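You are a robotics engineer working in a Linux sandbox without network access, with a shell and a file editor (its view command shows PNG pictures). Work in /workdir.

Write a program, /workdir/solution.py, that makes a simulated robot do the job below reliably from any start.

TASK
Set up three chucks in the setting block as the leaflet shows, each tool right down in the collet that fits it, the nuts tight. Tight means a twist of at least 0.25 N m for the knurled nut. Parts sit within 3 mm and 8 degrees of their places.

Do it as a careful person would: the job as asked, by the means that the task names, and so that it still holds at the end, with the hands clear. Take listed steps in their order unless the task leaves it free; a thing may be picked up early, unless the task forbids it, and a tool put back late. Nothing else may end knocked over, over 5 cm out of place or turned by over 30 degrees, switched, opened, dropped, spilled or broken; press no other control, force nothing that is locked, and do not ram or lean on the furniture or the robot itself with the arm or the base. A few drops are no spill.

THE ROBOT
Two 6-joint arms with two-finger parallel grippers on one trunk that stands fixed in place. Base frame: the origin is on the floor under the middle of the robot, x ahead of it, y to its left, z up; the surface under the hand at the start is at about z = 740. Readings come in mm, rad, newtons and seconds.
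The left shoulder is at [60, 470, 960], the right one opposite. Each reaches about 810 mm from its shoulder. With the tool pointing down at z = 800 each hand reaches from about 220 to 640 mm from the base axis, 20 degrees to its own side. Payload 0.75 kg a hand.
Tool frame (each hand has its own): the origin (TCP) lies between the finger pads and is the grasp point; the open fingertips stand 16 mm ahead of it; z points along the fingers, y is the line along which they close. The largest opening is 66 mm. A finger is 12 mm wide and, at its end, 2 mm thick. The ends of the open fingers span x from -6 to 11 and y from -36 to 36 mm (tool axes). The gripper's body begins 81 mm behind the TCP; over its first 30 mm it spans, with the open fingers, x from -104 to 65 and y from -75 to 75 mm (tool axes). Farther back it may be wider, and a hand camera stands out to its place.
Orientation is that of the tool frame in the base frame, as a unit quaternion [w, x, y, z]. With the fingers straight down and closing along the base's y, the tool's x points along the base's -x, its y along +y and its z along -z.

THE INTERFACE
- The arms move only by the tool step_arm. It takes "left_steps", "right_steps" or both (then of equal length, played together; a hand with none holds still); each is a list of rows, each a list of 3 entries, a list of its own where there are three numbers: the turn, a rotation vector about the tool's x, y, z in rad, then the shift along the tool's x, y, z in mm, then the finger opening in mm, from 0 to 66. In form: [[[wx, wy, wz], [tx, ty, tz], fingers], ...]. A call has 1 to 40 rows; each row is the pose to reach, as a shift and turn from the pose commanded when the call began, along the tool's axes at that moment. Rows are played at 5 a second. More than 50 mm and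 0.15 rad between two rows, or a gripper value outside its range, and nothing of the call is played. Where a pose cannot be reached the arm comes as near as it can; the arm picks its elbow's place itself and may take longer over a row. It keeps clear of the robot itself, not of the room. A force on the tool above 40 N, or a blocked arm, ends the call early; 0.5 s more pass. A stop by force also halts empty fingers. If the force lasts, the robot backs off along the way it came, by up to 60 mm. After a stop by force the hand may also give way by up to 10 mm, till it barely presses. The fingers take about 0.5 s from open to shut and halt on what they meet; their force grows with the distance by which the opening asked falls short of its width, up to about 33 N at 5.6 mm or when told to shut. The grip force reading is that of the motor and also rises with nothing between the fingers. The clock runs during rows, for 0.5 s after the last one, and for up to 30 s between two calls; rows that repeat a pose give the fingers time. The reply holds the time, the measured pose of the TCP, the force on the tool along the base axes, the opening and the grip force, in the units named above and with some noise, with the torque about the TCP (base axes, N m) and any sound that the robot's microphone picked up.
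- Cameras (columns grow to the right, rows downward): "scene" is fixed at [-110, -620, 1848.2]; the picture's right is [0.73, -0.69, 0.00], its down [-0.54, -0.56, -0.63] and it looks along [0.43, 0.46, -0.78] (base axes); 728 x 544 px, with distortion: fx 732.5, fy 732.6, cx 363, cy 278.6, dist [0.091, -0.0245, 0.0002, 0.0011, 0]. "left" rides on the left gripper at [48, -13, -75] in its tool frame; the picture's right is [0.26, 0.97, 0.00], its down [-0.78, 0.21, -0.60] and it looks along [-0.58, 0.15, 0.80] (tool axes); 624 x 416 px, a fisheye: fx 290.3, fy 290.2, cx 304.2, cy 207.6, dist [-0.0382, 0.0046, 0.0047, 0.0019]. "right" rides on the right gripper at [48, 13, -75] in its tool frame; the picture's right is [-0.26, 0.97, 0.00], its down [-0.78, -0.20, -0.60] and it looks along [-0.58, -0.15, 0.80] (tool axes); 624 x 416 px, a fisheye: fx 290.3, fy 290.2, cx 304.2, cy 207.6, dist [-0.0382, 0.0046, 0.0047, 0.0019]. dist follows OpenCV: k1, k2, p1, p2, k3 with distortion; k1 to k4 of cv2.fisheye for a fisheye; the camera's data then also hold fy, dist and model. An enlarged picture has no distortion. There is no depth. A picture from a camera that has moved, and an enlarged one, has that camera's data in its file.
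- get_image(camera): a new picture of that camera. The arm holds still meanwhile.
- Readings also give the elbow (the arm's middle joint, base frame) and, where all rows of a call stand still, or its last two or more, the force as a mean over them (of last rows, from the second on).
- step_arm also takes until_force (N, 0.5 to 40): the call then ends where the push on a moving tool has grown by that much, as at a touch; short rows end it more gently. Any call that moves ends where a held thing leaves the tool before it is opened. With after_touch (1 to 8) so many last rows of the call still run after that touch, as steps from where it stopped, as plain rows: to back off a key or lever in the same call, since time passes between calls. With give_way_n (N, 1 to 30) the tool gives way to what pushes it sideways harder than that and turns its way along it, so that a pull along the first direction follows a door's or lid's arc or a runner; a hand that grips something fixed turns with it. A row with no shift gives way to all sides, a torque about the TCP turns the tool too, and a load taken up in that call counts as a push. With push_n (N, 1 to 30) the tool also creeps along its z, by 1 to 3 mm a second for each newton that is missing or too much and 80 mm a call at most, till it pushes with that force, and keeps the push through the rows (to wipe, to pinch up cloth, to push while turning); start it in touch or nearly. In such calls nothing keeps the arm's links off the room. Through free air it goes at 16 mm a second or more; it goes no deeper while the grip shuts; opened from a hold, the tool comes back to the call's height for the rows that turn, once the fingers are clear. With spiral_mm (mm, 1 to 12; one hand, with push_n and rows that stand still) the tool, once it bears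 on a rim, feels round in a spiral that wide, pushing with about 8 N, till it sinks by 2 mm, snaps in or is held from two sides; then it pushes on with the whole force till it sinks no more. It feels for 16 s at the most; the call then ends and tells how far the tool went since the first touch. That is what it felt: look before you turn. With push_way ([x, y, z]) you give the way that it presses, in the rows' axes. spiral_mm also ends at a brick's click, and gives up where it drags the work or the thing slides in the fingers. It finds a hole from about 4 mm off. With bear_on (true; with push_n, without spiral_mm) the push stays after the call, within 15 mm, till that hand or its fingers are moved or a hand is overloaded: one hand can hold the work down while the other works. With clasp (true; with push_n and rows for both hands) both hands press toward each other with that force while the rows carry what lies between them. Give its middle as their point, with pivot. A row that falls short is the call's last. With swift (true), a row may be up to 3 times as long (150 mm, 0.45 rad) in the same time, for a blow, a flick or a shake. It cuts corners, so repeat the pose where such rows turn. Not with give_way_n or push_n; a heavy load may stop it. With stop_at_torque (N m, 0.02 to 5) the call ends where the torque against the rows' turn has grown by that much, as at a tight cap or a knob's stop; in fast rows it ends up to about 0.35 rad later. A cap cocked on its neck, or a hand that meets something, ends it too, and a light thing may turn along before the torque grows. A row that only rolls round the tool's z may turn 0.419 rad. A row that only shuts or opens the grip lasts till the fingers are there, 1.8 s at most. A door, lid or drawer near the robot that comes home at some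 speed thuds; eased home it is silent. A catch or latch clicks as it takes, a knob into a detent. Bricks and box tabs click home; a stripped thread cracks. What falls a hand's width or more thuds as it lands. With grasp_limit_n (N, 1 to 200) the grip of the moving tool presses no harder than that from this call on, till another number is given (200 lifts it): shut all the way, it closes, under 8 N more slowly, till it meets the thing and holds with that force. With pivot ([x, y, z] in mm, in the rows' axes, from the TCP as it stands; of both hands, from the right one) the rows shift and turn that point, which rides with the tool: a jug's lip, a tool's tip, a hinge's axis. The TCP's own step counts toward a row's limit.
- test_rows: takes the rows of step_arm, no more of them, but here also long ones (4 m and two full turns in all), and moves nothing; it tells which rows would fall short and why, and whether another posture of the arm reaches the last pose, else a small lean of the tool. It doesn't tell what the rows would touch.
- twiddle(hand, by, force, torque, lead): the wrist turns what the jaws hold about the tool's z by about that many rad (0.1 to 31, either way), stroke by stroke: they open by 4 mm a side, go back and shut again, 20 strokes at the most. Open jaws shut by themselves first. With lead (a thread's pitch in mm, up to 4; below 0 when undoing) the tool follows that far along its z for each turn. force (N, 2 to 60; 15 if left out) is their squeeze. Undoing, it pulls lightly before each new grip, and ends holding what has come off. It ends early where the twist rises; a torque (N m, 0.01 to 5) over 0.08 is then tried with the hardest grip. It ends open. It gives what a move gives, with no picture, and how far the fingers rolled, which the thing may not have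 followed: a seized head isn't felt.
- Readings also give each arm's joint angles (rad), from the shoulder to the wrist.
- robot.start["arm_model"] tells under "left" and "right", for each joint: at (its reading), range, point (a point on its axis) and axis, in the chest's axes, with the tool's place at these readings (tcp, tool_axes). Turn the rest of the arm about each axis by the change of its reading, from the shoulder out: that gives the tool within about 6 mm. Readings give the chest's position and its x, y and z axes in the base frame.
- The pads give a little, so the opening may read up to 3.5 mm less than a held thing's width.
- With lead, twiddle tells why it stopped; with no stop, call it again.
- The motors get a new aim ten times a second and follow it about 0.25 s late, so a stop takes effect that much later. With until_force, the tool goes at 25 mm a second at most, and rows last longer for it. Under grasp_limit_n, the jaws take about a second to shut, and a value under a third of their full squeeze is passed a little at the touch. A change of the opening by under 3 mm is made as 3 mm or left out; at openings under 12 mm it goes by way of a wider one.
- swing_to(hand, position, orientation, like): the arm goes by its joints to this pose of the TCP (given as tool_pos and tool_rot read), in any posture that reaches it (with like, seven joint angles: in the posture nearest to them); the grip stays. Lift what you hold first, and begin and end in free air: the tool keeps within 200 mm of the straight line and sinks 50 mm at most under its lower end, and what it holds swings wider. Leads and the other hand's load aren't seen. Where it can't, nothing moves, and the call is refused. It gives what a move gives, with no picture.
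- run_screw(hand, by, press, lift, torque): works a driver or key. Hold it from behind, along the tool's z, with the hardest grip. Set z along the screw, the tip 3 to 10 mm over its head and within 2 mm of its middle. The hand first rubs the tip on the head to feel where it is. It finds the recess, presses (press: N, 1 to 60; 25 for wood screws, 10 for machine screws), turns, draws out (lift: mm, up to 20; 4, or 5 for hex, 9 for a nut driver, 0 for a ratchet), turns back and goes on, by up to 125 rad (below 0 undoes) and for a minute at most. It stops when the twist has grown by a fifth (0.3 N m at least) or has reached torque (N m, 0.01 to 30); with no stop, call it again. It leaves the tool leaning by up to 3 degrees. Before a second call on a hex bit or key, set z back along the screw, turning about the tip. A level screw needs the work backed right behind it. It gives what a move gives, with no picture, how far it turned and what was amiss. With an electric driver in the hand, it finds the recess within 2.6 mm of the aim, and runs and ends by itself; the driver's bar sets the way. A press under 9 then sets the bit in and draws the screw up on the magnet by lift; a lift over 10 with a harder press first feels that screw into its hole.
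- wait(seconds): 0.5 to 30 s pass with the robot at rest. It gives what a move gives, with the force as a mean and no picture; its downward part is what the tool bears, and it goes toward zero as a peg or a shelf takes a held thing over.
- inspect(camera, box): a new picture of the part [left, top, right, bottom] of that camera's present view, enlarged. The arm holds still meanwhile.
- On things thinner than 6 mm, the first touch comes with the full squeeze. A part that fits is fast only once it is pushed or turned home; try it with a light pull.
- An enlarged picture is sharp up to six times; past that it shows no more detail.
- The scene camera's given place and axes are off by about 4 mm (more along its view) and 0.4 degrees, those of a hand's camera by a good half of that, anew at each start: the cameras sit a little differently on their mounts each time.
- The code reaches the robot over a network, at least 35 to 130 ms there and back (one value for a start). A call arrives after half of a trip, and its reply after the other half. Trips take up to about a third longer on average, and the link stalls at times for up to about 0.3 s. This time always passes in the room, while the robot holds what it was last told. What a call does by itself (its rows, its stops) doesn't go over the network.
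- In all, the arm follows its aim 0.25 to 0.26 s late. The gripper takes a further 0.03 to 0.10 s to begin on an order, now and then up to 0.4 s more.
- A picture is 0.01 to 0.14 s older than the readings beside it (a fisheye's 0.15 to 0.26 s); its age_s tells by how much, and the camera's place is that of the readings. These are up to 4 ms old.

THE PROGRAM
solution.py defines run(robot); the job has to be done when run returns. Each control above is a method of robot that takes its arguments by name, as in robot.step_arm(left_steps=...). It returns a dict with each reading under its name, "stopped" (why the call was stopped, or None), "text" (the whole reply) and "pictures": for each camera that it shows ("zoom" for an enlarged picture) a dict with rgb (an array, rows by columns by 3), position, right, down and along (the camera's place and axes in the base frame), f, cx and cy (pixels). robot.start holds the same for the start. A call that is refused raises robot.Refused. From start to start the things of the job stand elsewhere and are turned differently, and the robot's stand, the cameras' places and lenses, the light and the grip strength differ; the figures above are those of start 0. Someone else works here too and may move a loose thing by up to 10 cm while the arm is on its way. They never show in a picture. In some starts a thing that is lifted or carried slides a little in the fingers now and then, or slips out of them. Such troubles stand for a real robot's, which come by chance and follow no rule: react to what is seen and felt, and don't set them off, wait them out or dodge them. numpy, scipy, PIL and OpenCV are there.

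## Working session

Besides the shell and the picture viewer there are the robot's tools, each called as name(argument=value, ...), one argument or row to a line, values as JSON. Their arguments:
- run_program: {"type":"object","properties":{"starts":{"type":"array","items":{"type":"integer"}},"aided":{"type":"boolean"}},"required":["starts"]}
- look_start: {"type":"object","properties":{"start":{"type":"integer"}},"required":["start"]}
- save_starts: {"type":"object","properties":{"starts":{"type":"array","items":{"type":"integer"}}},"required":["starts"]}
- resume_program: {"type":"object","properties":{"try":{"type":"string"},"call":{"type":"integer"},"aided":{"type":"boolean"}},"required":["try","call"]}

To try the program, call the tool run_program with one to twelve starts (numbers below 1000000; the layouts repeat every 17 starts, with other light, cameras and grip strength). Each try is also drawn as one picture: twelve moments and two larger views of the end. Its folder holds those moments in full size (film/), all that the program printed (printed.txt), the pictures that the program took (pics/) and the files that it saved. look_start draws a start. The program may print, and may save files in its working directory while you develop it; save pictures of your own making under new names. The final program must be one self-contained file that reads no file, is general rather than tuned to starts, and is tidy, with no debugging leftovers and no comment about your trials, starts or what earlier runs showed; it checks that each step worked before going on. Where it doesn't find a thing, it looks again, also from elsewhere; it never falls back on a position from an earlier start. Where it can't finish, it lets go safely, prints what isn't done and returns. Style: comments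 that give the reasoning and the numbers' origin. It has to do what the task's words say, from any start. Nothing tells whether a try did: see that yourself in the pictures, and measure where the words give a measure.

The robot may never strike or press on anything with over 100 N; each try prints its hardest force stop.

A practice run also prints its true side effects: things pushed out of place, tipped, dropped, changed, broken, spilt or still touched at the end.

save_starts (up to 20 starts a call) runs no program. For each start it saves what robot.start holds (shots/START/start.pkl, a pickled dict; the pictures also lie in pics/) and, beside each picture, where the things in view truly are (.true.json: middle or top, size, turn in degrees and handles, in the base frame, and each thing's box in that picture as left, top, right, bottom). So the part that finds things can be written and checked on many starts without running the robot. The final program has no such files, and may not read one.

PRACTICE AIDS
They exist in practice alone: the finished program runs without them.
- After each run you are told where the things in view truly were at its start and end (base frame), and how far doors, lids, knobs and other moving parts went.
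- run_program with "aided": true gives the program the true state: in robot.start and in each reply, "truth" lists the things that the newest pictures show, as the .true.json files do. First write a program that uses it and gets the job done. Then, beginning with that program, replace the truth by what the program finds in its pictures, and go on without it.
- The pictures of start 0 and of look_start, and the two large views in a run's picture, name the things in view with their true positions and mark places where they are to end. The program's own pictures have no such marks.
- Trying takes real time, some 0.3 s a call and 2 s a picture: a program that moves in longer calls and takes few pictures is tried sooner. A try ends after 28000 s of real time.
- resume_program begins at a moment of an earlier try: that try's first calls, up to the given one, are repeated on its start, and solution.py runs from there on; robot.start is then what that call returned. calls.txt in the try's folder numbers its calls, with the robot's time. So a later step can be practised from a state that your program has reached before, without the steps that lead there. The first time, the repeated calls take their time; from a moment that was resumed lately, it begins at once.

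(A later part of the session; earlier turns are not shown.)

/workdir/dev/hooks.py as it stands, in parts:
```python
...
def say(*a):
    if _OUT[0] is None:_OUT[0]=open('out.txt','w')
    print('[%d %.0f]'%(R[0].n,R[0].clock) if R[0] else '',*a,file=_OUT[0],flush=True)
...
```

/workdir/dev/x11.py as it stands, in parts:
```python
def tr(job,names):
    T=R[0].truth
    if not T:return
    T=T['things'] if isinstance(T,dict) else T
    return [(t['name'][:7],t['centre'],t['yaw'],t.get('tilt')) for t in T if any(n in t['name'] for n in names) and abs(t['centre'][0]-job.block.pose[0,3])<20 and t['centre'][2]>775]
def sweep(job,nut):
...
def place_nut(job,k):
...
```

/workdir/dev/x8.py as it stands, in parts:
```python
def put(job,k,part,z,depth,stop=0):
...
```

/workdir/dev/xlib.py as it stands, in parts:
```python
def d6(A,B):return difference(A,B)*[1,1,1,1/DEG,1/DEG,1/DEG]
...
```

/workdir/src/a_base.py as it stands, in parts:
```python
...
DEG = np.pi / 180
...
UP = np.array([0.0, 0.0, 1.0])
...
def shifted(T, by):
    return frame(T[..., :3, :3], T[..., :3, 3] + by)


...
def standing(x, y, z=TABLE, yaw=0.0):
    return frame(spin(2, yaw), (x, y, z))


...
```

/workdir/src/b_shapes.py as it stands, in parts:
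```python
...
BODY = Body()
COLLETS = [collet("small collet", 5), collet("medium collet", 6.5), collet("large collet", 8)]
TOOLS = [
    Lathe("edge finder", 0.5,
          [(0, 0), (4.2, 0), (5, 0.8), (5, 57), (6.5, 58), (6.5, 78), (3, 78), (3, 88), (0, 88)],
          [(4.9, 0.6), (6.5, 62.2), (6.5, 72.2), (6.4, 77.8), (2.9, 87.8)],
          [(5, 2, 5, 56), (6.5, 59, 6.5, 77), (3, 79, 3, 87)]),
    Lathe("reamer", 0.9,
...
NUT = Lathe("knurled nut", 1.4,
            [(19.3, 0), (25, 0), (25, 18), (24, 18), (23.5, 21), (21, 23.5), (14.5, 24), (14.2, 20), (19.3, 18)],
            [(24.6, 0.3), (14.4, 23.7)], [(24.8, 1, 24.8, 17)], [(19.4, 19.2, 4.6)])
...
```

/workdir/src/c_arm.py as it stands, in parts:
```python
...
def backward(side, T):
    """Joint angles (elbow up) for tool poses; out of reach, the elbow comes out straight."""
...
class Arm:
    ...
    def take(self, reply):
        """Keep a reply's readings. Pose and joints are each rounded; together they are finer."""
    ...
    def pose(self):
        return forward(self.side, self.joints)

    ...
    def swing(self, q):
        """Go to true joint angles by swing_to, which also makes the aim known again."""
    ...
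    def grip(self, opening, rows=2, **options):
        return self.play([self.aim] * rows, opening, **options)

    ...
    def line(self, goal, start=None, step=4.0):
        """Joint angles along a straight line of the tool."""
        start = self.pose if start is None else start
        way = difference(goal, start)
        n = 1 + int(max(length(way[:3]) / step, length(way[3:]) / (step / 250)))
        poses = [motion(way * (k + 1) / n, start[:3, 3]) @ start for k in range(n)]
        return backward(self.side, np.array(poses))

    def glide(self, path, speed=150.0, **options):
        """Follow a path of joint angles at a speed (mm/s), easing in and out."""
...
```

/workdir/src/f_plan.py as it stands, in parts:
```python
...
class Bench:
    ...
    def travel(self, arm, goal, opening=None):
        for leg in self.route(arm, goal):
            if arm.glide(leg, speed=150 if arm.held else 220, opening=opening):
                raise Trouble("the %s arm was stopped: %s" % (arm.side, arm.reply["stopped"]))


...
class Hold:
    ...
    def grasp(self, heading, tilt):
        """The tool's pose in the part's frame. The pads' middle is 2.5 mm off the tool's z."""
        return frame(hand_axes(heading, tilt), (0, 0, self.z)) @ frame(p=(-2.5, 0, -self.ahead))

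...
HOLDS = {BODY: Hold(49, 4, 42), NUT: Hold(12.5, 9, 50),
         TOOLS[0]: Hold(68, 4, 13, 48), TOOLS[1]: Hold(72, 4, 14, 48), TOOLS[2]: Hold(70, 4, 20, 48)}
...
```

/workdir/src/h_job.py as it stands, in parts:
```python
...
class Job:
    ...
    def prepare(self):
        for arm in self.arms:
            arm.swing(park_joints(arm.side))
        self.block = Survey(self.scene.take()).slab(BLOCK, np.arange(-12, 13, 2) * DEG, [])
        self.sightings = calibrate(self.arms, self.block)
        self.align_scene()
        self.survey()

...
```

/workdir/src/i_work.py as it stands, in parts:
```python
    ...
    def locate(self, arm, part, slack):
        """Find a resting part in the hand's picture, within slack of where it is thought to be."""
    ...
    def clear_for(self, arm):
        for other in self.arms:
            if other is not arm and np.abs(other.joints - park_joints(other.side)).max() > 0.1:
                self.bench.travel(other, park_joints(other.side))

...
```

```bash
cd /workdir; cat dev/hooks.py dev/build.py dev/xlib.py dev/x8.py dev/x11.py dev/lg.py dev/ms.py dev/P.py dev/S.py; cat runs/025_start21/out.txt | tail -60
```

```text
# ---- dev hooks
import pickle, time, io, base64, zlib, traceback
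np.set_printoptions(precision=2,suppress=True,linewidth=200)
_OUT=[None];_T0=time.time()
class Counted:
    def __init__(s,r,n=0):s._r=r;s.n=n;s.start=r.start;s.Refused=r.Refused;s.clock=0;s.truth=r.start.get('truth')
    def __getattr__(s,k):
        f=getattr(s._r,k)
        def g(**kw):
            s.n+=1;x=f(**kw);s.clock=x.get('clock',s.clock);s.truth=x.get('truth',s.truth);return x
        return g
R=[None]
def say(*a):
    if _OUT[0] is None:_OUT[0]=open('out.txt','w')
    print('[%d %.0f]'%(R[0].n,R[0].clock) if R[0] else '',*a,file=_OUT[0],flush=True)
def _consts():
    d={s.name:s for s in [BODY,NUT,BLOCK,TOOL_BLOCK,CHUCK_BLOCK]+COLLETS+TOOLS};return d
class _P(pickle.Pickler):
    def persistent_id(s,o):
        if isinstance(o,Counted):return 'robot'
        if isinstance(o,(Lathe,Slab)) and _consts().get(o.name) is o:return o.name
        if isinstance(o,np.ndarray) and o.size>100000:return 'big'
        if isinstance(o,type) and globals().get(o.__name__) is o and o.__module__==Arm.__module__:return 'cls:'+o.__name__
        return None
    def reducer_override(s,o):
        if type(o).__module__==Arm.__module__ and not isinstance(o,type) and hasattr(o,'__dict__') and not callable(o):
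            return object.__new__,(type(o),),o.__dict__
        return NotImplemented
class _U(pickle.Unpickler):
    def persistent_load(s,k):
        return R[0] if k=='robot' else None if k=='big' else globals()[k[4:]] if k.startswith('cls:') else _consts()[k]
def checkpoint(job,name):
    b=io.BytesIO();_P(b).dump((R[0].n if R[0] else 0,job));open('cp_%s.pkl'%name,'wb').write(b.getvalue());say('checkpoint',name)
def restore(data):
    n,job=_U(io.BytesIO(data)).load()
    if R[0]:R[0].n=n
    return job
def sketch(pic,fits,name,s=1):
    im=cv2.resize((255*(pic.rgb/255.)**.8).astype(np.uint8),None,fx=s,fy=s,interpolation=cv2.INTER_CUBIC)
    for f in fits:
        if not f.seen:continue
        E=apply(f.move@inverse(f.last_move),f.edges[0])
        for u,g in zip(pic.project(E),f.found):
            if np.abs(u).max()<3000:cv2.polylines(im,[(((u[1:4]+.5)*s-.5)*16).astype(np.int32)],False,(0,255,0) if g else (255,0,0),1,cv2.LINE_AA,4)
    cv2.imwrite('s%03d_%s.jpg'%(R[0].n if R[0] else 0,name),im[...,::-1])
_imp=Fit.improve
def _improve(s,*a):
    s.last_move=s.move;return _imp(s,*a)
Fit.improve=_improve
LOG=[];PICS=[]
_play=Arm.play
def _play2(s,aims,opening=None,**o):
    r0=s.read.copy();x=_play(s,aims,opening,**o)
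    LOG.append(dict(n=R[0].n,t=R[0].clock,side=s.side,aim=s.aim.copy(),read=s.read.copy(),r0=r0,dir=s.direction.copy(),F=s.force,T=s.torque,gap=s.gap,w=s.held.shape.weight if s.held else 0,stop=x,err=s.error.copy(),rows=len(aims),lag=s.expected_lag(s.read,s.direction),tag=TAG[0]))
    return x
TAG=['']
Arm.play=_play2
_dev=Camera.develop
def _dev2(s,data):
    p=_dev(s,data)
    if R[0]:
        J=JOB[0];th=[(t.shape.name,t.pose if t.in_hand is None else [a for a in J.arms if a.held is t][0].pose@t.in_hand,t.in_hand is not None) for t in J.bench.things] if J and hasattr(J,'bench') else []
        PICS.append(dict(n=R[0].n,cam=s.name,pose=p.pose.copy(),tool=s.arm.pose if s.arm else None,gap=s.arm.gap if s.arm else 0,things=th,key=(round(data['cx'],1),round(data['cy'],1),int(data['rgb'][::16,::16].sum())),tag=TAG[0]))
    return p
Camera.develop=_dev2
JOB=[None]
def run(robot):
    R[0]=robot=Counted(robot)
    JOB[0]=job=restore(CP) if CP else Job(robot)
    try:main(job)
    except Exception:say(traceback.format_exc())
    finally:pickle.dump(dict(log=LOG,pics=PICS),open('log.pkl','wb'));say('real',time.time()-_T0)
import sys,glob,base64,zlib
def build(extra=None,cp=None,out='/workdir/solution.py',dev=True):
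    s=''.join(open(f).read() for f in sorted(glob.glob('/workdir/src/*.py')))
    if dev:s+='\n\n'+open('/workdir/dev/hooks.py').read()
    if cp:s+='\nCP=zlib.decompress(base64.b64decode(%r))\n'%base64.b64encode(zlib.compress(open(cp,'rb').read()))
    elif dev:s+='\nCP=None\n'
    for e in extra or ():s+='\n\n'+open(e).read()
    open(out,'w').write(s.rstrip()+'\n');compile(s,'solution.py','exec')
if __name__=='__main__':
    a=sys.argv[1:]
    if a and a[0]=='final':build(dev=False)
    else:build([x for x in a if x.endswith('.py')],([x for x in a if x.endswith('.pkl')]+[None])[0])
def d6(A,B):return difference(A,B)*[1,1,1,1/DEG,1/DEG,1/DEG]
def inhand(job,arm,pic,part,sz=(1,.3,1,.003,.02,.003),yaw=.02,reaches=(1,.5,.4)):
    part.pose=arm.pose@part.in_hand
    D=np.hstack([doubts(*sz,axes=arm.pose[:3,:3]),doubts(yaw=yaw,axes=part.pose[:3,:3])])
    f=Fit([pic],[part],D,reaches,job.bench.besides(part),pivot=arm.pose[:3,3]);new=inverse(arm.pose)@f.poses[0]
    say(' inhand',d6(new,part.in_hand),f.good,f.seen);part.in_hand=new;part.pose=f.poses[0];return f
def target(job,pic,things,reaches=(2,1,.5,.4),pivot=None):
    f=Fit([pic],things,doubts(2,2,2,.003,.003,.005),reaches,job.bench.besides(*things),pivot=pivot)
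    say(' target',(f.doubt@f.u)*[1,1,1,1/DEG,1/DEG,1/DEG],f.good,f.seen,np.sqrt(np.diag(f.covariance))[:3]*2);return f
def tool_for(part,pose):return pose@inverse(part.in_hand)
def put(job,k,part,z,depth,stop=0):
    B=job.bench
    seat=shifted(job.socket(k),z*UP);goal=shifted(seat,stop*UP)
    for n in range(3):
        arm=job.pick(part,goal,depth+20)
        c,goal=job.best_turn(arm,goal,depth+20,part.shape is BODY);say('turn cost',c)
        if c<(4 if n==0 else 10):break
        job.relay(arm,goal,depth+20)
    left=job.insert(arm,goal,depth,[job.block]+job.stacks[k]);job.let_go(arm,40)
    part.pose=shifted(goal,-stop*UP)
    seated(job,arm,k,part);job.stacks[k].append(part);checkpoint(job,'%s%d'%(part.shape.name.split()[-1],k))
def seated(job,arm,k,part):
    pic=arm.eye.take(apply(part.pose,part.shape.points),12)
    g=Fit([pic],[job.block]+[t for t in job.stacks[k] if t is not part],doubts(2,2,.5,.002,.002,.004),(2,1,.5,.4),[part],pivot=part.pose[:3,3]);pic.pose=inverse(g.move)@pic.pose
    oth=job.bench.besides(part);mv=seek(pic,[part],[np.eye(4)],np.arange(-20,20,.4)[:,None]*UP,.4,oth)
    f=best_fit([pic],[part],mv,doubts(.5,.5,2,.02,.02),(1.5,1,.5,.4),oth);sketch(pic,[f],'seated')
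    say('SEATED',part.shape.name,d6(f.poses[0],part.pose),f.good,f.seen);return f
def tr(job,names):
    T=R[0].truth
    if not T:return
    T=T['things'] if isinstance(T,dict) else T
    return [(t['name'][:7],t['centre'],t['yaw'],t.get('tilt')) for t in T if any(n in t['name'] for n in names) and abs(t['centre'][0]-job.block.pose[0,3])<20 and t['centre'][2]>775]
def sweep(job,nut):
    hold=HOLDS[NUT];best=(0,)
    for arm in job.arms:
        c=job.bench.awkwardness(arm.side,standing(*nut[:3,3])@hold.grasps,59,0)
        for t in range(len(c)):
            ok=np.tile(c[t]<4.5,2);run=0
            for h,o in enumerate(ok):
                run=run+1 if o else 0
                sc=min(run,19)-.05*abs(hold.TILTS[t]/DEG-25)
                if run and sc>best[0]:best=(sc,arm,hold.TILTS[t],h*5*DEG,(h-min(run,19)+1)*5*DEG)
    return best[1:]
def setup(job):
    B=job.bench;job.stacks=[[],[],[]]
    bodies=sorted([t for t in B.things if t.shape is BODY],key=lambda t:-t.pose[1,3])
    for k in range(3):put(job,k,bodies[k],0,31)
    for k in range(3):put(job,k,[t for t in B.things if t.shape is COLLETS[k]][0],40,20,6)
    for k in range(3):put(job,k,[t for t in B.things if t.shape is TOOLS[k]][0],40,40)
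def place_nut(job,k):
    B=job.bench;nut=[t for t in B.things if t.shape is NUT and t.pose[2,3]<760][0]
    goal=shifted(job.socket(k),56*UP)
    arm=job.pick(nut,goal,92);c,goal=job.best_turn(arm,goal,92,False);say('turn cost',c)
    top=job.stacks[k][2].pose[2,3]+job.stacks[k][2].shape.height-goal[2,3]
    B.travel(arm,backward(arm.side,arm.holding_at(shifted(goal,(top+12)*UP))));seen=goal
    onto=[job.block]+job.stacks[k]
    for h in(top+8,32):
        arm.glide(arm.line(arm.holding_at(shifted(seen,h*UP))),speed=25)
        pic=job.look_in_hand(arm,apply(goal,round_edges(24,0,4)[:,0]))
        f=Fit([pic],onto,doubts(2,2,.5,.002,.002,.004),(2,1,.5,.4),B.besides(*onto),pivot=goal[:3,3]);seen=f.move@goal
        say('target',f.doubt@f.u*[1,1,1,57,57,57],f.good,f.seen,d6(arm.held_pose,seen));sketch(pic,[f],'hover')
    left=job.lower(arm,seen,14,4)
    job.look_in_hand(arm,apply(goal,round_edges(24,0,4)[:,0]));say('left',left,tr(job,['nut']))
    job.let_go(arm,20);f=seated(job,arm,k,nut);nut.pose=standing(*goal[:2,3],f.poses[0][2,3]);say(tr(job,['nut']))
    job.stacks[k].append(nut);checkpoint(job,'nut%d'%k)
def screw(job,k,n):
    nut=job.stacks[k][3];arm,tilt,h0,h1=sweep(job,nut.pose);say('sweep',arm.side,tilt/DEG,h0/DEG,h1/DEG);hold=HOLDS[NUT]
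    at=lambda h:standing(*nut.pose[:3,3])@hold.grasp(h,tilt)
    job.clear_for(arm);job.bench.travel(arm,backward(arm.side,shifted(at(h0),30*UP)),59);arm.glide(arm.line(at(h0)),speed=50)
    H=np.linspace(h0,h1,30)
    for i in range(n):
        z=nut.pose[2,3];job.locate(arm,nut,2);say('stroke',i,'nut',nut.pose[:3,3],'hand',d6(arm.pose,at(h0)),tr(job,['nut']))
        arm.grip(0);T0=arm.torque.copy();say(' gap',arm.gap,arm.force,arm.torque)
        st=arm.glide(backward(arm.side,at(H)),speed=100,free=False,stop_at_torque=.6)
        say(' end',st,d6(arm.pose,at(h1)),arm.force,arm.torque,arm.reply.get('sound'))
        if st:
            say(arm.reply['text'][:400]);arm.swing(arm.joints);arm.grip(59);job.locate(arm,nut,2);say(nut.pose[:3,3],tr(job,['nut']));break
        arm.grip(59);arm.glide(backward(arm.side,at(H[::-1])),speed=150)
    arm.glide(arm.line(shifted(arm.pose,40*UP)),speed=60)
def main(job):
    if not CP:
        job.prepare();del job.sightings,job.scene_fit;checkpoint(job,'prep');setup(job)
    place_nut(job,0);screw(job,0,12)
import sys;sys.path.insert(0,'/workdir/dev')
from S import *
L=pickle.load(open(sys.argv[1]+'/log.pkl','rb'))['log'];a=[int(x) for x in sys.argv[2:]]
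for r in L:
    if any(x<=r['n']<=y for x,y in zip(a[::2],a[1::2])):
        T=forward(r['side'],r['read']+r['err'][:6]);print(r['n'],'%.1f'%r['t'],r['side'][0],T[:3,3],'gap',r['gap'],'F',r['F'],'T',r['T'],'lag',np.round((r['read']-r['aim']-r['lag'])*1e3),r['stop'] or '')
import sys,glob,cv2;sys.path.insert(0,'/workdir/dev')
from mont import mont
a=sys.argv[1:];cols=int(a[0]);sc=float(a[1]);F=[f for g in a[2:] for f in sorted(glob.glob(g))];print([f.split('/')[-1] for f in F])
mont([cv2.imread(f)[...,::-1].copy() for f in F],cols=cols,scale=sc)
from S import *
def pics(d,cond=lambda r:True):
    """logged pictures of a run as (record, Picture)"""
    P=[r for r in pickle.load(open(d+'/log.pkl','rb'))['pics']];F={}
    for f in glob.glob(d+'/pics/*.json'):
        if 'true' in f:continue
        c=json.load(open(f));F.setdefault((round(c['cx'],1),round(c['cy'],1)),[]).append(f)
    for r in P:
        if not cond(r):continue
        for f in F.get(r['key'][:2],[]):
            rgb=cv2.imread(f.replace('.json','.png'))[...,::-1].copy()
            if int(rgb[::16,::16].sum())==r['key'][2]:
                c=json.load(open(f));c['rgb']=rgb;hand=r['cam']!='scene'
                th=[Thing(SHAPES[n],T) for n,T,h in r['things'] if n in SHAPES];r['held']=([t for t,x in zip(th,r['things']) if x[2]]+[None])[0];r['T']=th;r['file']=f
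                yield r,Picture(c,r['pose'],[Thing(Gripper(r['gap']),r['tool'])] if hand else [],1.1 if hand and c.get('model')!='fisheye' else .7);break
import sys,glob,json,pickle,time
sys.path.insert(0,'/workdir/dev')
exec(compile(''.join(open(f).read() for f in sorted(glob.glob('/workdir/src/*.py')))+open('/workdir/dev/hooks.py').read(),'src','exec'))
from mont import mont
def loadpic(path,pose=None):
    c=json.load(open(path.replace('.png','.json')));c['rgb']=cv2.imread(path)[...,::-1].copy()
    return Picture(c,stated_camera(c) if pose is None else pose)
def draw(pic,E,good=None,s=1,im=None,gamma=.8):
    if im is None:im=cv2.resize((255*(pic.rgb/255.)**gamma).astype(np.uint8),None,fx=s,fy=s,interpolation=cv2.INTER_CUBIC)
    for i,u in enumerate(pic.project(E)):
        if np.abs(u).max()<3000:cv2.polylines(im,[(((u[1:4]+.5)*s-.5)*16).astype(np.int32)],False,(0,255,0) if good is None or good[i] else (255,0,0),1,cv2.LINE_AA,4)
    return im
def drawfit(pic,f,s=1,im=None):return draw(pic,apply(f.move@inverse(f.last_move),f.edges[0]),f.found,s,im)
def crop(im,u,w,h):
    u=np.int32(u);return cv2.getRectSubPix(im,(w,h),(float(u[0]),float(u[1])))
def loadcp(f):return restore(open(f,'rb').read())
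def truths(s):
    T={}
    for f in glob.glob('/workdir/shots/%d/pics/*.true.json'%(s%17)):
        for t in json.load(open(f))['things']:T[(t['name'],tuple(t['centre']))]=t
    return list(T.values())
SHAPES={s.name:s for s in [BODY,NUT,BLOCK,TOOL_BLOCK,CHUCK_BLOCK]+COLLETS+TOOLS}
[341 516] in hand [-0.09  0.02  0.42  0.    0.14 -0.  ] 38 45
[341 516] target [ 0.59  0.8   0.06  0.01  0.   -0.1 ] 131 181 [ 0.85 -0.34 78.71  0.3   0.1   0.12]
[343 519] in hand [-0.03 -0.02  0.11  0.    0.13 -0.  ] 33 40
[343 519] target [ 0.37  0.93  0.02 -0.01  0.01 -0.01] 101 132 [-0.79  0.18 31.11  0.29  0.42 -0.03]
[343 519]   lower [-0.79  0.18 31.11  0.29  0.42 -0.03] 0.0 [ 0.6 -1.6 -1.1]
[344 520]   lower [ 0.12 -0.23 28.63  0.23  0.21  0.02] 0 [ 0.1 -0.9  0.2]
[345 522]   lower [-0.22  0.39 25.62  0.22  0.18  0.04] 0 [-0.1 -0.8  0.1]
[346 522]   lower [-0.44  0.8  22.24  0.26  0.21  0.05] 0 [ 0.  -0.1  0. ]
[347 524]   lower [-0.19  0.38 18.01 -0.12 -0.19  0.02] 0 [ 0.3 -0.1 -0.3]
[348 524]   lower [ 0.88 -1.14 16.2  -0.17 -0.02  0.11] 0 [-2.7  2.1 -1.2]
[349 526]   lower [ 0.02 -0.28 12.82 -0.05  0.07  0.11] 0 [ 0.9 -0.3  0. ]
[350 526]   lower [-0.44  0.55  9.44 -0.06  0.04  0.13] 0 [ 0.  -0.4 -0.2]
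[351 528]   lower [0.31 0.06 6.97 0.05 0.03 0.07] 0 [-5.1  4.5 -0.4]
[352 528]   lower [ 0.32  0.19  5.67 -0.03 -0.08  0.03] 0 [-2.1  1.1  4.6]
[353 530]   lower [ 0.34  0.16  5.65 -0.06 -0.11  0.03] 0 [-0.9  0.   6.2]
[354 530]   lower [ 0.65 -0.14  5.14 -0.42 -0.21  0.05] 1.5 [-0.3  1.   9.1]
[355 532]   lower [ 0.49 -0.09  5.24 -0.18 -0.11 -0.05] 3.0 [-4.   4.1  6. ]
[356 532] in hand [-0.13  0.01 -0.29 -0.    0.29  0.  ] 36 40
[356 532] left 5.237100286054101 [('knurled', [490.0, 65.0, 823.0], -138.0, 0)]
[359 534] SEATED knurled nut [-0.2  -0.29  0.07 -0.03 -0.38  0.  ] 25 40
[359 534] [('knurled', [490.0, 65.0, 823.0], -138.0, 0)]
[359 534] checkpoint nut0
[359 534] sweep left 25.0 320.0 230.0
[362 538] stroke 0 nut [490.83  71.75 810.88] hand [-1.62 -1.2  -0.76  0.22  0.09 -0.33] [('knurled', [490.0, 65.0, 823.0], -138.0, 0)]
[363 539]  gap 49.1 [-1.6  0.4  5.4] [ 0.03  0.15 -0.05]
[364 544]  end None [ 0.85 -0.07 -1.18  0.2  -0.3  -0.16] [-6.5  3.2 -2.3] [-0.11 -0.06  0.09] None
[367 549] stroke 1 nut [490.4   72.25 810.75] hand [-1.1  -0.05 -1.14 -0.01  0.24 -0.38] [('knurled', [490.0, 65.0, 823.0], 131.0, 0)]
[368 550]  gap 49.1 [ 2.4 -2.1  0.1] [-0.08 -0.02 -0.02]
[369 555]  end None [ 1.76  0.6  -1.18  0.04 -0.6   0.2 ] [-4.6  3.3  0.4] [-0.06 -0.08  0.12] None
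[372 561] stroke 2 nut [490.33  72.17 810.39] hand [-1.56 -0.07 -0.37 -0.01  0.05 -0.11] [('knurled', [490.0, 65.0, 823.0], 41.0, 0)]
[373 562]  gap 49.0 [ 4.7 -2.6 -0.8] [0.   0.02 0.06]
[374 567]  end None [ 2.13  0.41 -0.32  0.08 -0.4   0.3 ] [-5.9  3.   0. ] [-0.1  -0.15  0.09] None
[377 573] stroke 3 nut [490.12  71.86 810.13] hand [-1.55  0.37  0.1   0.22  0.08 -0.08] [('knurled', [490.0, 65.0, 822.0], -50.0, 0)]
[378 574]  gap 49.0 [ 2.7 -1.2  0.2] [-0.04  0.01  0.04]
[379 579]  end None [ 2.77  0.98  0.07 -0.09 -0.4   0.36] [ 4.2 -2.5  3.7] [0.27 0.26 0.07] None
[382 584] stroke 4 nut [490.45  71.98 809.51] hand [-1.01  0.78 -0.19 -0.04  0.16 -0.41] [('knurled', [490.0, 65.0, 822.0], -140.0, 0)]
[383 586]  gap 49.0 [ 2.7 -3.6  1. ] [ 0.05  0.03 -0.03]
[384 591]  end None [ 2.19  1.01 -0.33  0.04 -0.37  0.31] [-6.7  2.6  0.5] [-0.02 -0.09  0.08] None
[387 596] stroke 5 nut [490.45  71.98 809.51] hand [-1.93 -0.04 -0.72 -0.21  0.11 -0.1 ] [('knurled', [490.0, 65.0, 821.0], 131.0, 0)]
[388 598]  gap 49.0 [ 4.2 -1.8  0.2] [-0.05 -0.03  0.02]
[389 603]  end None [ 2.1   1.16 -0.72  0.09 -0.55  0.64] [-5.7  2.1  0.4] [-0.13 -0.05  0.13] None
[392 608] stroke 6 nut [490.45  71.98 809.51] hand [-0.71 -0.29 -0.35 -0.16  0.29 -0.28] [('knurled', [490.0, 65.0, 821.0], 41.0, 0)]
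[393 610]  gap 49.1 [ 4.  -2.7  0.1] [0.04 0.05 0.06]
[394 615]  end None [ 1.57  0.13 -0.32  0.22 -0.32  0.29] [-6.7  3.1  1. ] [ 0.01 -0.02  0.08] None
[397 620] stroke 7 nut [489.51  72.99 809.02] hand [-0.14 -0.24 -0.14  0.01  0.08  0.08] [('knurled', [490.0, 65.0, 821.0], -49.0, 0)]
[398 622]  gap 49.0 [ 3.4 -1.6  0. ] [-0.03 -0.09  0.07]
[399 626]  end None [ 2.89  0.09 -0.23 -0.14 -0.64  0.47] [-4.3  0.8  0.3] [-0.12 -0.11  0.12] None
[402 632] stroke 8 nut [489.99  71.6  808.14] hand [-0.54  1.49  1.38 -0.04  0.24 -0.02] [('knurled', [490.0, 65.0, 820.0], -139.0, 0)]
[403 634]  gap 49.0 [ 3.4 -3.5  0.3] [ 0.06 -0.02 -0.03]
[404 638]  end None [ 2.6   0.95  1.09  0.12 -0.54  0.35] [ 1.7 -1.1  3.3] [0.14 0.21 0.06] None
[407 644] stroke 9 nut [490.31  72.36 807.67] hand [-1.31  0.64 -0.38  0.05  0.23  0.03] [('knurled', [490.0, 65.0, 820.0], 130.0, 0)]
[408 645]  gap 49.0 [ 3.6 -2.8  0. ] [ 0.02 -0.11  0.08]
[409 650]  end None [ 2.33  0.69 -0.5   0.17 -0.65  0.64] [-5.4  2.2  0.7] [-0.14 -0.08  0.13] None
[412 656] stroke 10 nut [490.33  72.24 807.26] hand [-1.78  0.82 -0.35  0.28  0.26 -0.28] [('knurled', [490.0, 65.0, 820.0], 40.0, 0)]
[413 658]  gap 49.0 [ 1.9 -1.9  0.6] [ 0.    0.14 -0.02]
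[414 662]  end None [ 2.76  1.07 -0.19  0.23 -0.69  0.47] [-5.6  2.5 -0.6] [-0.02  0.    0.12] None
[417 668] stroke 11 nut [490.26  72.33 806.82] hand [-1.55  0.3   0.13  0.27  0.23 -0.12] [('knurled', [490.0, 65.0, 819.0], -49.0, 0)]
[418 670]  gap 49.0 [ 1.6 -0.1  0.4] [-0.05  0.05  0.06]
[419 674]  end None [ 2.49  0.15  0.08  0.07 -0.27 -0.03] [-6.2  3.9 -0.2] [-0.15 -0.13  0.06] None
[422 682] real 780.9978682994843
```

```bash
cd /workdir; cat > dev/x13.py <<'EOF'
def screw(job,k,n):
    nut=job.stacks[k][3];arm,tilt,h0,h1=sweep(job,nut.pose);say('sweep',arm.side,tilt/DEG,h0/DEG,h1/DEG);hold=HOLDS[NUT]
    at=lambda h:standing(*nut.pose[:3,3])@hold.grasp(h,tilt)
    job.clear_for(arm);job.bench.travel(arm,backward(arm.side,shifted(at(h0),30*UP)),59);arm.glide(arm.line(at(h0)),speed=50)
    H=np.linspace(h0,h1,30);stops=0;lim=.45
    for i in range(n):
        if i%3==0 or stops:job.locate(arm,nut,2)
        say('stroke',i,'nut',nut.pose[:3,3],'hand',d6(arm.pose,at(h0)),tr(job,['nut']))
        arm.grip(0);say(' gap',arm.gap,arm.force,arm.torque)
        st=arm.glide(backward(arm.side,at(H)),speed=100,free=False,stop_at_torque=lim)
        say(' end',st,d6(arm.pose,at(h1)),arm.force,arm.torque,arm.reply.get('sound'),arm.gap)
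        if st:
            say(arm.reply['text'][:900]);stops+=1
            arm.take(job.robot.wait(seconds=.5));say(' wait',d6(arm.pose,at(h1)),arm.force,arm.torque)
            arm.grip(59);say(' open',d6(arm.pose,at(h1)),arm.force,arm.torque)
            arm.swing(arm.joints);job.locate(arm,nut,2);say(nut.pose[:3,3],tr(job,['nut']))
            if stops==2:lim=.7
            if stops==4:break
            arm.glide(arm.line(at(h0)),speed=150);continue
        arm.grip(59);arm.glide(backward(arm.side,at(H[::-1])),speed=150)
    arm.glide(arm.line(shifted(arm.pose,40*UP)),speed=60)
def main(job):
    screw(job,0,32)
EOF
python3 dev/build.py dev/xlib.py dev/x8.py dev/x11.py dev/x13.py runs/025_start21/cp_nut0.pkl; ls runs/025_start21 | head -30; tail -3 runs/025_start21/calls.txt; cat runs/025_start21/printed.txt | head
```

```text
calls.txt
cp_bar2.pkl
cp_body0.pkl
cp_body1.pkl
cp_body2.pkl
cp_collet0.pkl
cp_collet1.pkl
cp_collet2.pkl
cp_finder0.pkl
cp_nut0.pkl
cp_prep.pkl
cp_reamer1.pkl
film
film.png
log.pkl
out.txt
pics
printed.txt
s067_hover.jpg
s087_seated.jpg
s104_hover.jpg
s130_seated.jpg
s147_hover.jpg
s164_seated.jpg
s176_hover.jpg
s191_seated.jpg
s203_hover.jpg
s215_seated.jpg
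s227_hover.jpg
s241_seated.jpg
420 675.5 s step_arm
421 679.9 s step_arm
422 681.7 s step_arm
```

resume_program(
  try="025_start21",
  call=359,
  aided=true,
)

```text
start 21: the program ran to its end; ended at 924 s after 166 calls; force stops 1, the hardest at 45 N; side effects: none; picture: runs/028_start21/film.png
truly, at the start (base frame, mm): chuck body middle [499.0, 304.0, 773.0], turned -114.0 degrees; small collet middle [339.0, 172.0, 760.0], turned -15.0 degrees; edge finder middle [453.0, -229.0, 790.0], turned -60.0 degrees; chuck body middle [386.0, 87.0, 773.0], turned 53.0 degrees; medium collet middle [425.0, 249.0, 760.0], turned -2.0 degrees; reamer middle [405.0, -256.0, 794.0], turned -60.0 degrees; chuck body middle [388.0, -18.0, 773.0], turned 83.0 degrees; large collet middle [282.0, 78.0, 760.0], turned 83.0 degrees; test bar middle [501.0, -201.0, 788.0], turned -60.0 degrees; knurled nut middle [278.0, -15.0, 752.0], turned -94.0 degrees; knurled nut middle [375.0, -112.0, 752.0], turned -66.0 degrees; knurled nut middle [302.0, -230.0, 752.0], turned -94.0 degrees; tool block middle [453.0, -229.0, 757.0], turned -60.0 degrees; locking pin middle [350.0, 366.0, 764.0], turned -90.0 degrees; pin rest middle [350.0, 355.0, 752.0], turned -90.0 degrees; chuck block middle [475.0, 182.0, 755.0], turned -90.0 degrees
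truly, at the end (base frame, mm): chuck body middle [490.0, 65.0, 783.0], turned 87.0 degrees; small collet middle [491.0, 64.0, 810.0], turned 64.0 degrees; edge finder middle [491.0, 64.0, 834.0], turned 162.0 degrees; chuck body middle [490.0, -10.0, 783.0], turned 89.0 degrees; medium collet middle [489.0, -9.0, 810.0], turned -124.0 degrees; reamer middle [489.0, -9.0, 838.0], turned 85.0 degrees; chuck body middle [490.0, -85.0, 783.0], turned 90.0 degrees; large collet middle [490.0, -86.0, 810.0], turned 84.0 degrees; test bar middle [498.0, -87.0, 865.0], turned -118.0 degrees; knurled nut middle [280.0, -19.0, 752.0], turned -96.0 degrees; knurled nut middle [375.0, -112.0, 752.0], turned -66.0 degrees; knurled nut middle [302.0, -230.0, 752.0], turned -94.0 degrees; chuck block middle [475.0, 182.0, 755.0], turned -90.0 degrees; leaflet middle [718.0, 1.0, 873.0], turned -89.0 degrees; tool block middle [452.0, -229.0, 757.0], turned -60.0 degrees; locking pin middle [350.0, 366.0, 764.0], turned -90.0 degrees
```

```bash
cd /workdir; cat >> dev/x13.py <<'EOF'
def main(job):
    job.prepare();del job.sightings,job.scene_fit;B=job.bench;job.stacks=[[],[],[]]
    k=int(job.robot.start['pictures']['scene']['f']*10)%3;say('K',k)
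    bodies=sorted([t for t in B.things if t.shape is BODY],key=lambda t:-t.pose[1,3])
    put(job,k,bodies[k],0,31)
    put(job,k,[t for t in B.things if t.shape is COLLETS[k]][0],40,20,6)
    put(job,k,[t for t in B.things if t.shape is TOOLS[k]][0],40,40)
    place_nut(job,k);screw(job,k,34)
EOF
python3 dev/build.py dev/xlib.py dev/x8.py dev/x11.py dev/x13.py
```

```text
(no output)
```

run_program(
  starts=[21,29,30],
  aided=true,
)

```text
start 21: the program ran to its end; ended at 558 s after 295 calls; force stops 2, the hardest at 56 N; side effects: none; picture: runs/029_start21/film.png
truly, at the start (base frame, mm): chuck body middle [499.0, 304.0, 773.0], turned -114.0 degrees; small collet middle [339.0, 172.0, 760.0], turned -15.0 degrees; edge finder middle [453.0, -229.0, 790.0], turned -60.0 degrees; chuck body middle [386.0, 87.0, 773.0], turned 53.0 degrees; medium collet middle [425.0, 249.0, 760.0], turned -2.0 degrees; reamer middle [405.0, -256.0, 794.0], turned -60.0 degrees; chuck body middle [388.0, -18.0, 773.0], turned 83.0 degrees; large collet middle [282.0, 78.0, 760.0], turned 83.0 degrees; test bar middle [501.0, -201.0, 788.0], turned -60.0 degrees; knurled nut middle [278.0, -15.0, 752.0], turned -94.0 degrees; knurled nut middle [375.0, -112.0, 752.0], turned -66.0 degrees; knurled nut middle [302.0, -230.0, 752.0], turned -94.0 degrees; tool block middle [453.0, -229.0, 757.0], turned -60.0 degrees; locking pin middle [350.0, 366.0, 764.0], turned -90.0 degrees; pin rest middle [350.0, 355.0, 752.0], turned -90.0 degrees; chuck block middle [475.0, 182.0, 755.0], turned -90.0 degrees
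truly, at the end (base frame, mm): chuck body middle [490.0, 65.0, 783.0], turned 92.0 degrees; small collet middle [490.0, 65.0, 810.0], turned -139.0 degrees; edge finder middle [490.0, 65.0, 834.0], turned -130.0 degrees; chuck body middle [386.0, 87.0, 773.0], turned 53.0 degrees; medium collet middle [425.0, 249.0, 760.0], turned -2.0 degrees; reamer middle [405.0, -256.0, 794.0], turned -60.0 degrees; chuck body middle [388.0, -18.0, 773.0], turned 83.0 degrees; large collet middle [282.0, 78.0, 760.0], turned 83.0 degrees; test bar middle [500.0, -202.0, 788.0], turned -60.0 degrees; knurled nut middle [278.0, -15.0, 752.0], turned -94.0 degrees; knurled nut middle [490.0, 65.0, 819.0], turned -35.0 degrees; knurled nut middle [302.0, -230.0, 752.0], turned -94.0 degrees; chuck block middle [475.0, 182.0, 755.0], turned -90.0 degrees; leaflet middle [718.0, 1.0, 873.0], turned -89.0 degrees; locking pin middle [350.0, 366.0, 764.0], turned -90.0 degrees; pin rest middle [350.0, 355.0, 752.0], turned -90.0 degrees

start 29: the program ran to its end; ended at 13 s after 8 calls; force stops 0; side effects: none; picture: runs/029_start29/film.png
truly, at the start (base frame, mm): chuck body middle [587.0, 28.0, 773.0], turned 111.0 degrees; small collet middle [419.0, 4.0, 760.0], turned -167.0 degrees; edge finder middle [533.0, -259.0, 790.0], turned -89.0 degrees; chuck body middle [340.0, 45.0, 773.0], turned 98.0 degrees; medium collet middle [423.0, 145.0, 760.0], turned -85.0 degrees; reamer middle [478.0, -261.0, 794.0], turned -89.0 degrees; chuck body middle [514.0, 211.0, 773.0], turned -89.0 degrees; large collet middle [312.0, -179.0, 760.0], turned 22.0 degrees; test bar middle [588.0, -258.0, 788.0], turned -89.0 degrees; knurled nut middle [387.0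, -96.0, 752.0], turned 153.0 degrees; knurled nut middle [338.0, -263.0, 752.0], turned -115.0 degrees; knurled nut middle [381.0, -362.0, 752.0], turned -11.0 degrees; tool block middle [533.0, -259.0, 757.0], turned -89.0 degrees; locking pin middle [400.0, 266.0, 764.0], turned -90.0 degrees; pin rest middle [400.0, 255.0, 752.0], turned -90.0 degrees; chuck block middle [551.0, 73.0, 755.0], turned -89.0 degrees
truly, at the end (base frame, mm): chuck body middle [587.0, 28.0, 773.0], turned 111.0 degrees; small collet middle [419.0, 4.0, 760.0], turned -167.0 degrees; edge finder middle [533.0, -259.0, 790.0], turned -89.0 degrees; chuck body middle [340.0, 45.0, 773.0], turned 98.0 degrees; medium collet middle [423.0, 145.0, 760.0], turned -85.0 degrees; reamer middle [478.0, -261.0, 794.0], turned -89.0 degrees; chuck body middle [514.0, 211.0, 773.0], turned -89.0 degrees; large collet middle [312.0, -179.0, 760.0], turned 22.0 degrees; test bar middle [588.0, -258.0, 788.0], turned -89.0 degrees; knurled nut middle [387.0, -96.0, 752.0], turned 153.0 degrees; knurled nut middle [338.0, -263.0, 752.0], turned -115.0 degrees; knurled nut middle [381.0, -362.0, 752.0], turned -11.0 degrees; tool block middle [533.0, -259.0, 757.0], turned -89.0 degrees; locator screw middle [458.0, -475.0, 767.0], turned -90.0 degrees; screw block middle [458.0, -475.0, 754.0], turned -90.0 degrees; chuck block middle [551.0, 73.0, 755.0], turned -89.0 degrees

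start 30: the program ran to its end; ended at 689 s after 325 calls; force stops 0; side effects: none; picture: runs/029_start30/film.png
truly, at the start (base frame, mm): chuck body middle [363.0, 193.0, 773.0], turned -77.0 degrees; small collet middle [525.0, 115.0, 760.0], turned -9.0 degrees; edge finder middle [538.0, -233.0, 790.0], turned -102.0 degrees; chuck body middle [570.0, 275.0, 773.0], turned 43.0 degrees; medium collet middle [315.0, 21.0, 760.0], turned 101.0 degrees; reamer middle [484.0, -221.0, 794.0], turned -102.0 degrees; chuck body middle [616.0, -40.0, 773.0], turned 153.0 degrees; large collet middle [393.0, 64.0, 760.0], turned 2.0 degrees; test bar middle [592.0, -244.0, 788.0], turned -102.0 degrees; knurled nut middle [395.0, -4.0, 752.0], turned -82.0 degrees; knurled nut middle [366.0, -98.0, 752.0], turned -113.0 degrees; knurled nut middle [374.0, -230.0, 752.0], turned 89.0 degrees; locking pin middle [400.0, 366.0, 764.0], turned -90.0 degrees; chuck block middle [525.0, 182.0, 755.0], turned -90.0 degrees; pin rest middle [400.0, 355.0, 752.0], turned -90.0 degrees; tool block middle [538.0, -233.0, 757.0], turned -102.0 degrees
truly, at the end (base frame, mm): chuck body middle [363.0, 193.0, 773.0], turned -77.0 degrees; small collet middle [525.0, 115.0, 760.0], turned -9.0 degrees; edge finder middle [537.0, -234.0, 790.0], turned -103.0 degrees; chuck body middle [570.0, 275.0, 773.0], turned 43.0 degrees; medium collet middle [315.0, 21.0, 760.0], turned 101.0 degrees; reamer middle [483.0, -222.0, 794.0], turned -103.0 degrees; chuck body middle [620.0, -39.0, 773.0], turned 147.0 degrees; large collet middle [647.0, -49.0, 754.0], turned -51.0 degrees; test bar middle [535.0, -93.0, 791.0], turned -173.0 degrees; knurled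 nut middle [395.0, -4.0, 752.0], turned -82.0 degrees; knurled nut middle [366.0, -98.0, 752.0], turned -113.0 degrees; knurled nut middle [529.0, -97.0, 794.0], turned -147.0 degrees; tool block middle [537.0, -234.0, 757.0], turned -103.0 degrees; leaflet middle [783.0, -19.0, 873.0], turned -89.0 degrees; locator screw middle [458.0, -375.0, 767.0], turned -90.0 degrees; screw block middle [458.0, -375.0, 754.0], turned -90.0 degrees
```

```bash
cd /workdir; cat runs/029_start29/out.txt; grep -v "lower\|in hand" runs/029_start21/out.txt | tail -42; grep -v "lower" runs/029_start30/out.txt | head -50
```

```text
[8 13] Traceback (most recent call last):
  File "solution.py", line 1565, in run
    try:main(job)
        ~~~~^^^^^
  File "solution.py", line 1685, in main
    job.prepare();del job.sightings,job.scene_fit;B=job.bench;job.stacks=[[],[],[]]
    ~~~~~~~~~~~^^
  File "solution.py", line 1269, in prepare
    self.sightings = calibrate(self.arms, self.block)
                     ~~~~~~~~~^^^^^^^^^^^^^^^^^^^^^^^
  File "solution.py", line 1241, in calibrate
    bench.travel(arm, q)
    ~~~~~~~~~~~~^^^^^^^^
  File "solution.py", line 1134, in travel
    for leg in self.route(arm, goal):
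               ~~~~~~~~~~^^^^^^^^^^^
  File "solution.py", line 1131, in route
    raise Trouble("no free way for the %s arm" % arm.side)
<run_path>.Trouble: no free way for the right arm

[8 13] real 13.163363933563232
right_wrist_force: [0.9, -0.6, 0.0]
right_ft_torque: [0.02, -0.02, -0.02]
right_finger_gap: 65.5
right_finger_force: 0.1
right_joint angles: [1.3, -0.368, 0.0, 1.864, -0.04, 1.658, 0.265]
right_elbow: [46.0, -521.0, 1261.0]
left joints allow a turn about the tool's z of: [1.222, -4.712]
chest position: [-0.2, 0.1, 960.0]
chest axes: [[1.0, 0.0, 0.0], [0.0, 1.0, 0.0], [0.0, 0.0, 1.0]]
stopped in row 21 (left hand): the held thing left the tool; the commanded pose is now the measured one
[283 543]  wait [ 17.39  25.19 -10.19   1.49  -0.54   4.21] [ 6.7 -4.  -1.2] [-0.02  0.01 -0.06]
[284 544]  open [17.4  25.08 -9.89  1.56 -0.46  4.61] [ 7.1 -3.7 -1.1] [ 0.07  0.03 -0.01]
[286 545] [491.48  70.58 806.27] [('knurled', [490.0, 65.0, 819.0], -38.0, 0)]
[288 550] stroke 18 nut [492.33  69.86 806.39] hand [ 0.7  39.9  -9.55  4.92  3.8  -9.98] [('knurled', [491.0, 64.0, 819.0], -38.0, 2)]
[289 551]  gap 0.0 [-5.3  2.   1.4] [-0.02  0.04 -0.06]
[290 553]  end stopped in row 5 (left hand): the force on the tool passed its limit at 56 N (the readings are from after the stop); the commanded pose is now the measured one [-6.73 33.44 -8.76  7.04 -0.31 86.89] [-0.5  2.4  1.5] [ 0.    0.04 -0.03] None 0.0
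[290 553] clock: 552.6
left_tool_pos: [484.6, 95.9, 822.4]
left_tool_rot: [0.162, 0.383, 0.908, -0.055]
left_wrist_force: [-0.5, 2.4, 1.5]
left_ft_torque: [0.0, 0.04, -0.03]
left_finger_gap: 0.0
left_finger_force: 0.0
left_joint angles: [0.723, 0.682, 0.0, 1.391, 0.0, 0.724, -0.077]
left_elbow: [237.0, 314.1, 1154.9]
right_tool_pos: [133.5, -237.0, 1084.0]
right_tool_rot: [0.01, -0.492, 0.87, -0.018]
right_wrist_force: [-0.7, -0.6, 0.0]
right_ft_torque: [-0.02, -0.02, -0.04]
right_finger_gap: 65.5
right_finger_force: 0.0
right_joint angles: [1.299, -0.368, 0.0, 1.864, -0.04, 1.658, 0.265]
right_elbow: [46.0, -521.0, 1261.0]
left joints allow a turn about the tool's z of: [2.967, -3.142]
chest position: [-0.2, 0.2, 960.0]
chest axes: [[1.0, -0.0002, 0.0001], [0.0002, 1.0, -0.0002], [-0.0001, 0.0002, 1.0]]
stops so far: 2, the hardest at 56 N
stopped in row 5 (left hand): the force on the tool passe
[291 554]  wait [-6.88 33.73 -8.86  7.1  -0.35 86.83] [-2.1  2.6  0.2] [-0.06 -0.03  0.01]
[292 555]  open [10.03 54.34 -7.48  7.21 -0.9  88.9 ] [0.7 7.1 5.2] [-0.16  0.13 -0.21]
[294 556] [492.33  69.86 806.39] [('knurled', [490.0, 65.0, 819.0], -35.0, 0)]
[295 558] real 499.52922916412354
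[52 119] K 2
[52 119] pick chuck body [620.92 -52.34 740.  ] right cost 1.5 tilt 45
[54 140] yaw 63 0.199 0.142
[54 140] seen [ 2.02  0.81 -1.07] miss [  2.97   3.08 -39.14]
[54 140] pick chuck body [622.93 -51.53 738.93] right cost 1.7 tilt 45
[57 144] yaw 63 0.147 0.114
[57 144] seen [-0.25  0.11  0.34] miss [  0.13  -1.23 -40.82]
[59 146] yaw 63 0.261 0.187
[59 146] seen [-0.19 -0.23 -0.14] miss [ 0.45 -0.07 -1.18]
[60 148] gap 41.1
[61 148] in hand [ 0.06 -0.57  0.72  0.13 -0.06 -0.28] 93 108
[62 150] turn cost 0.19015810220764084
[67 158] in hand [-0.21 -0.03  0.15 -0.   -0.27 -0.01] 14 74
[67 158] target [ 0.3   0.03  0.19 -0.01  0.    0.  ] 28 31
[82 172] SEATED chuck body [ -0.06   0.03 -12.73   0.03   0.13   0.  ] 6 59
[82 172] checkpoint body2
[82 172] pick large collet [399.71  55.49 740.07] right cost 0.3 tilt 25
[85 178] seen [0.65 1.57 0.44] miss [  6.3    3.6  -30.24]
[87 180] seen [-0.07  0.06 -0.29] miss [3.99 2.35 7.26]
[89 181] seen [ 0.34  0.02 -0.28] miss [3.3  3.45 9.59]
[91 184] gap 29.0
[92 184] in hand [-0.13  0.12 -0.25 -0.06 -0.25  0.02] 35 69
[93 185] turn cost 1.5286239316156947
[97 190] in hand [ 0.27 -0.02 -0.19  0.    0.19 -0.  ] 26 69
[97 190] target [-0.34 -0.1  -0.03 -0.   -0.   -0.01] 6 61
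[106 199] SEATED large collet [-0.01  0.02 18.43 -0.12 -0.12 -0.  ] 9 71
[106 199] checkpoint collet2
[106 199] pick test bar [ 594.47 -256.12  746.  ] right cost 0.2 tilt 30
[109 203] seen [-2.18  0.49 -1.44] miss [ -1.77   2.   -46.43]
[111 204] seen [0.99 1.17 0.22] miss [0.81 4.19 2.76]
[113 206] seen [-0.09  0.09 -0.03] miss [-0.81  1.98  1.33]
[115 208] gap 19.0
[116 208] in hand [ 0.4  -0.49  0.29  0.15  0.08 -0.08] 17 18
[117 210] turn cost 0.010149459396838454
[121 215] in hand [ 0.44 -0.01  0.03  0.01  0.28 -0.01] 35 39
[121 215] target [-0.44 -0.16 -0.01  0.   -0.   -0.03] 34 157
[136 229] SEATED test bar [-0.01  0.06  1.02  0.1   0.02 -0.  ] 13 32
[136 229] checkpoint bar2
[136 229] pick knurled nut [ 377.25 -238.4   740.  ] right cost 0.4 tilt 25
[140 236] seen [-2.71  0.66 -0.29] miss [ -1.73   2.92 -38.79]
[142 237] seen [-0.07 -0.46  0.25] miss [2.85 4.32 2.84]
[144 239] seen [ 0.24  0.05 -0.15] miss [1.76 2.8  2.13]
[146 241] gap 49.4
[147 241] in hand [ 0.17  1.62  0.22 -0.08  0.01  0.03] 41 46
[148 243] turn cost 0.012730775320311416
[153 250] in hand [ 0.17 -0.    0.04 -0.01  0.12  0.  ] 33 46
[153 250] target [-0.66  0.25 -0.06  0.    0.01 -0.03] 74 214 [-0.89  0.07 74.12 -0.22  0.3   0.11]
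[155 253] in hand [ 0.04 -0.04 -0.22  0.   -0.1   0.  ] 25 34
[155 253] target [-0.17  0.09 -0.01  0.01 -0.01 -0.09] 40 133 [-1.53  0.65 33.26 -0.07 -0.18  0.68]
[170 267] in hand [ 0.05 -0.01  0.35  0.    0.07  0.  ] 9 25
```

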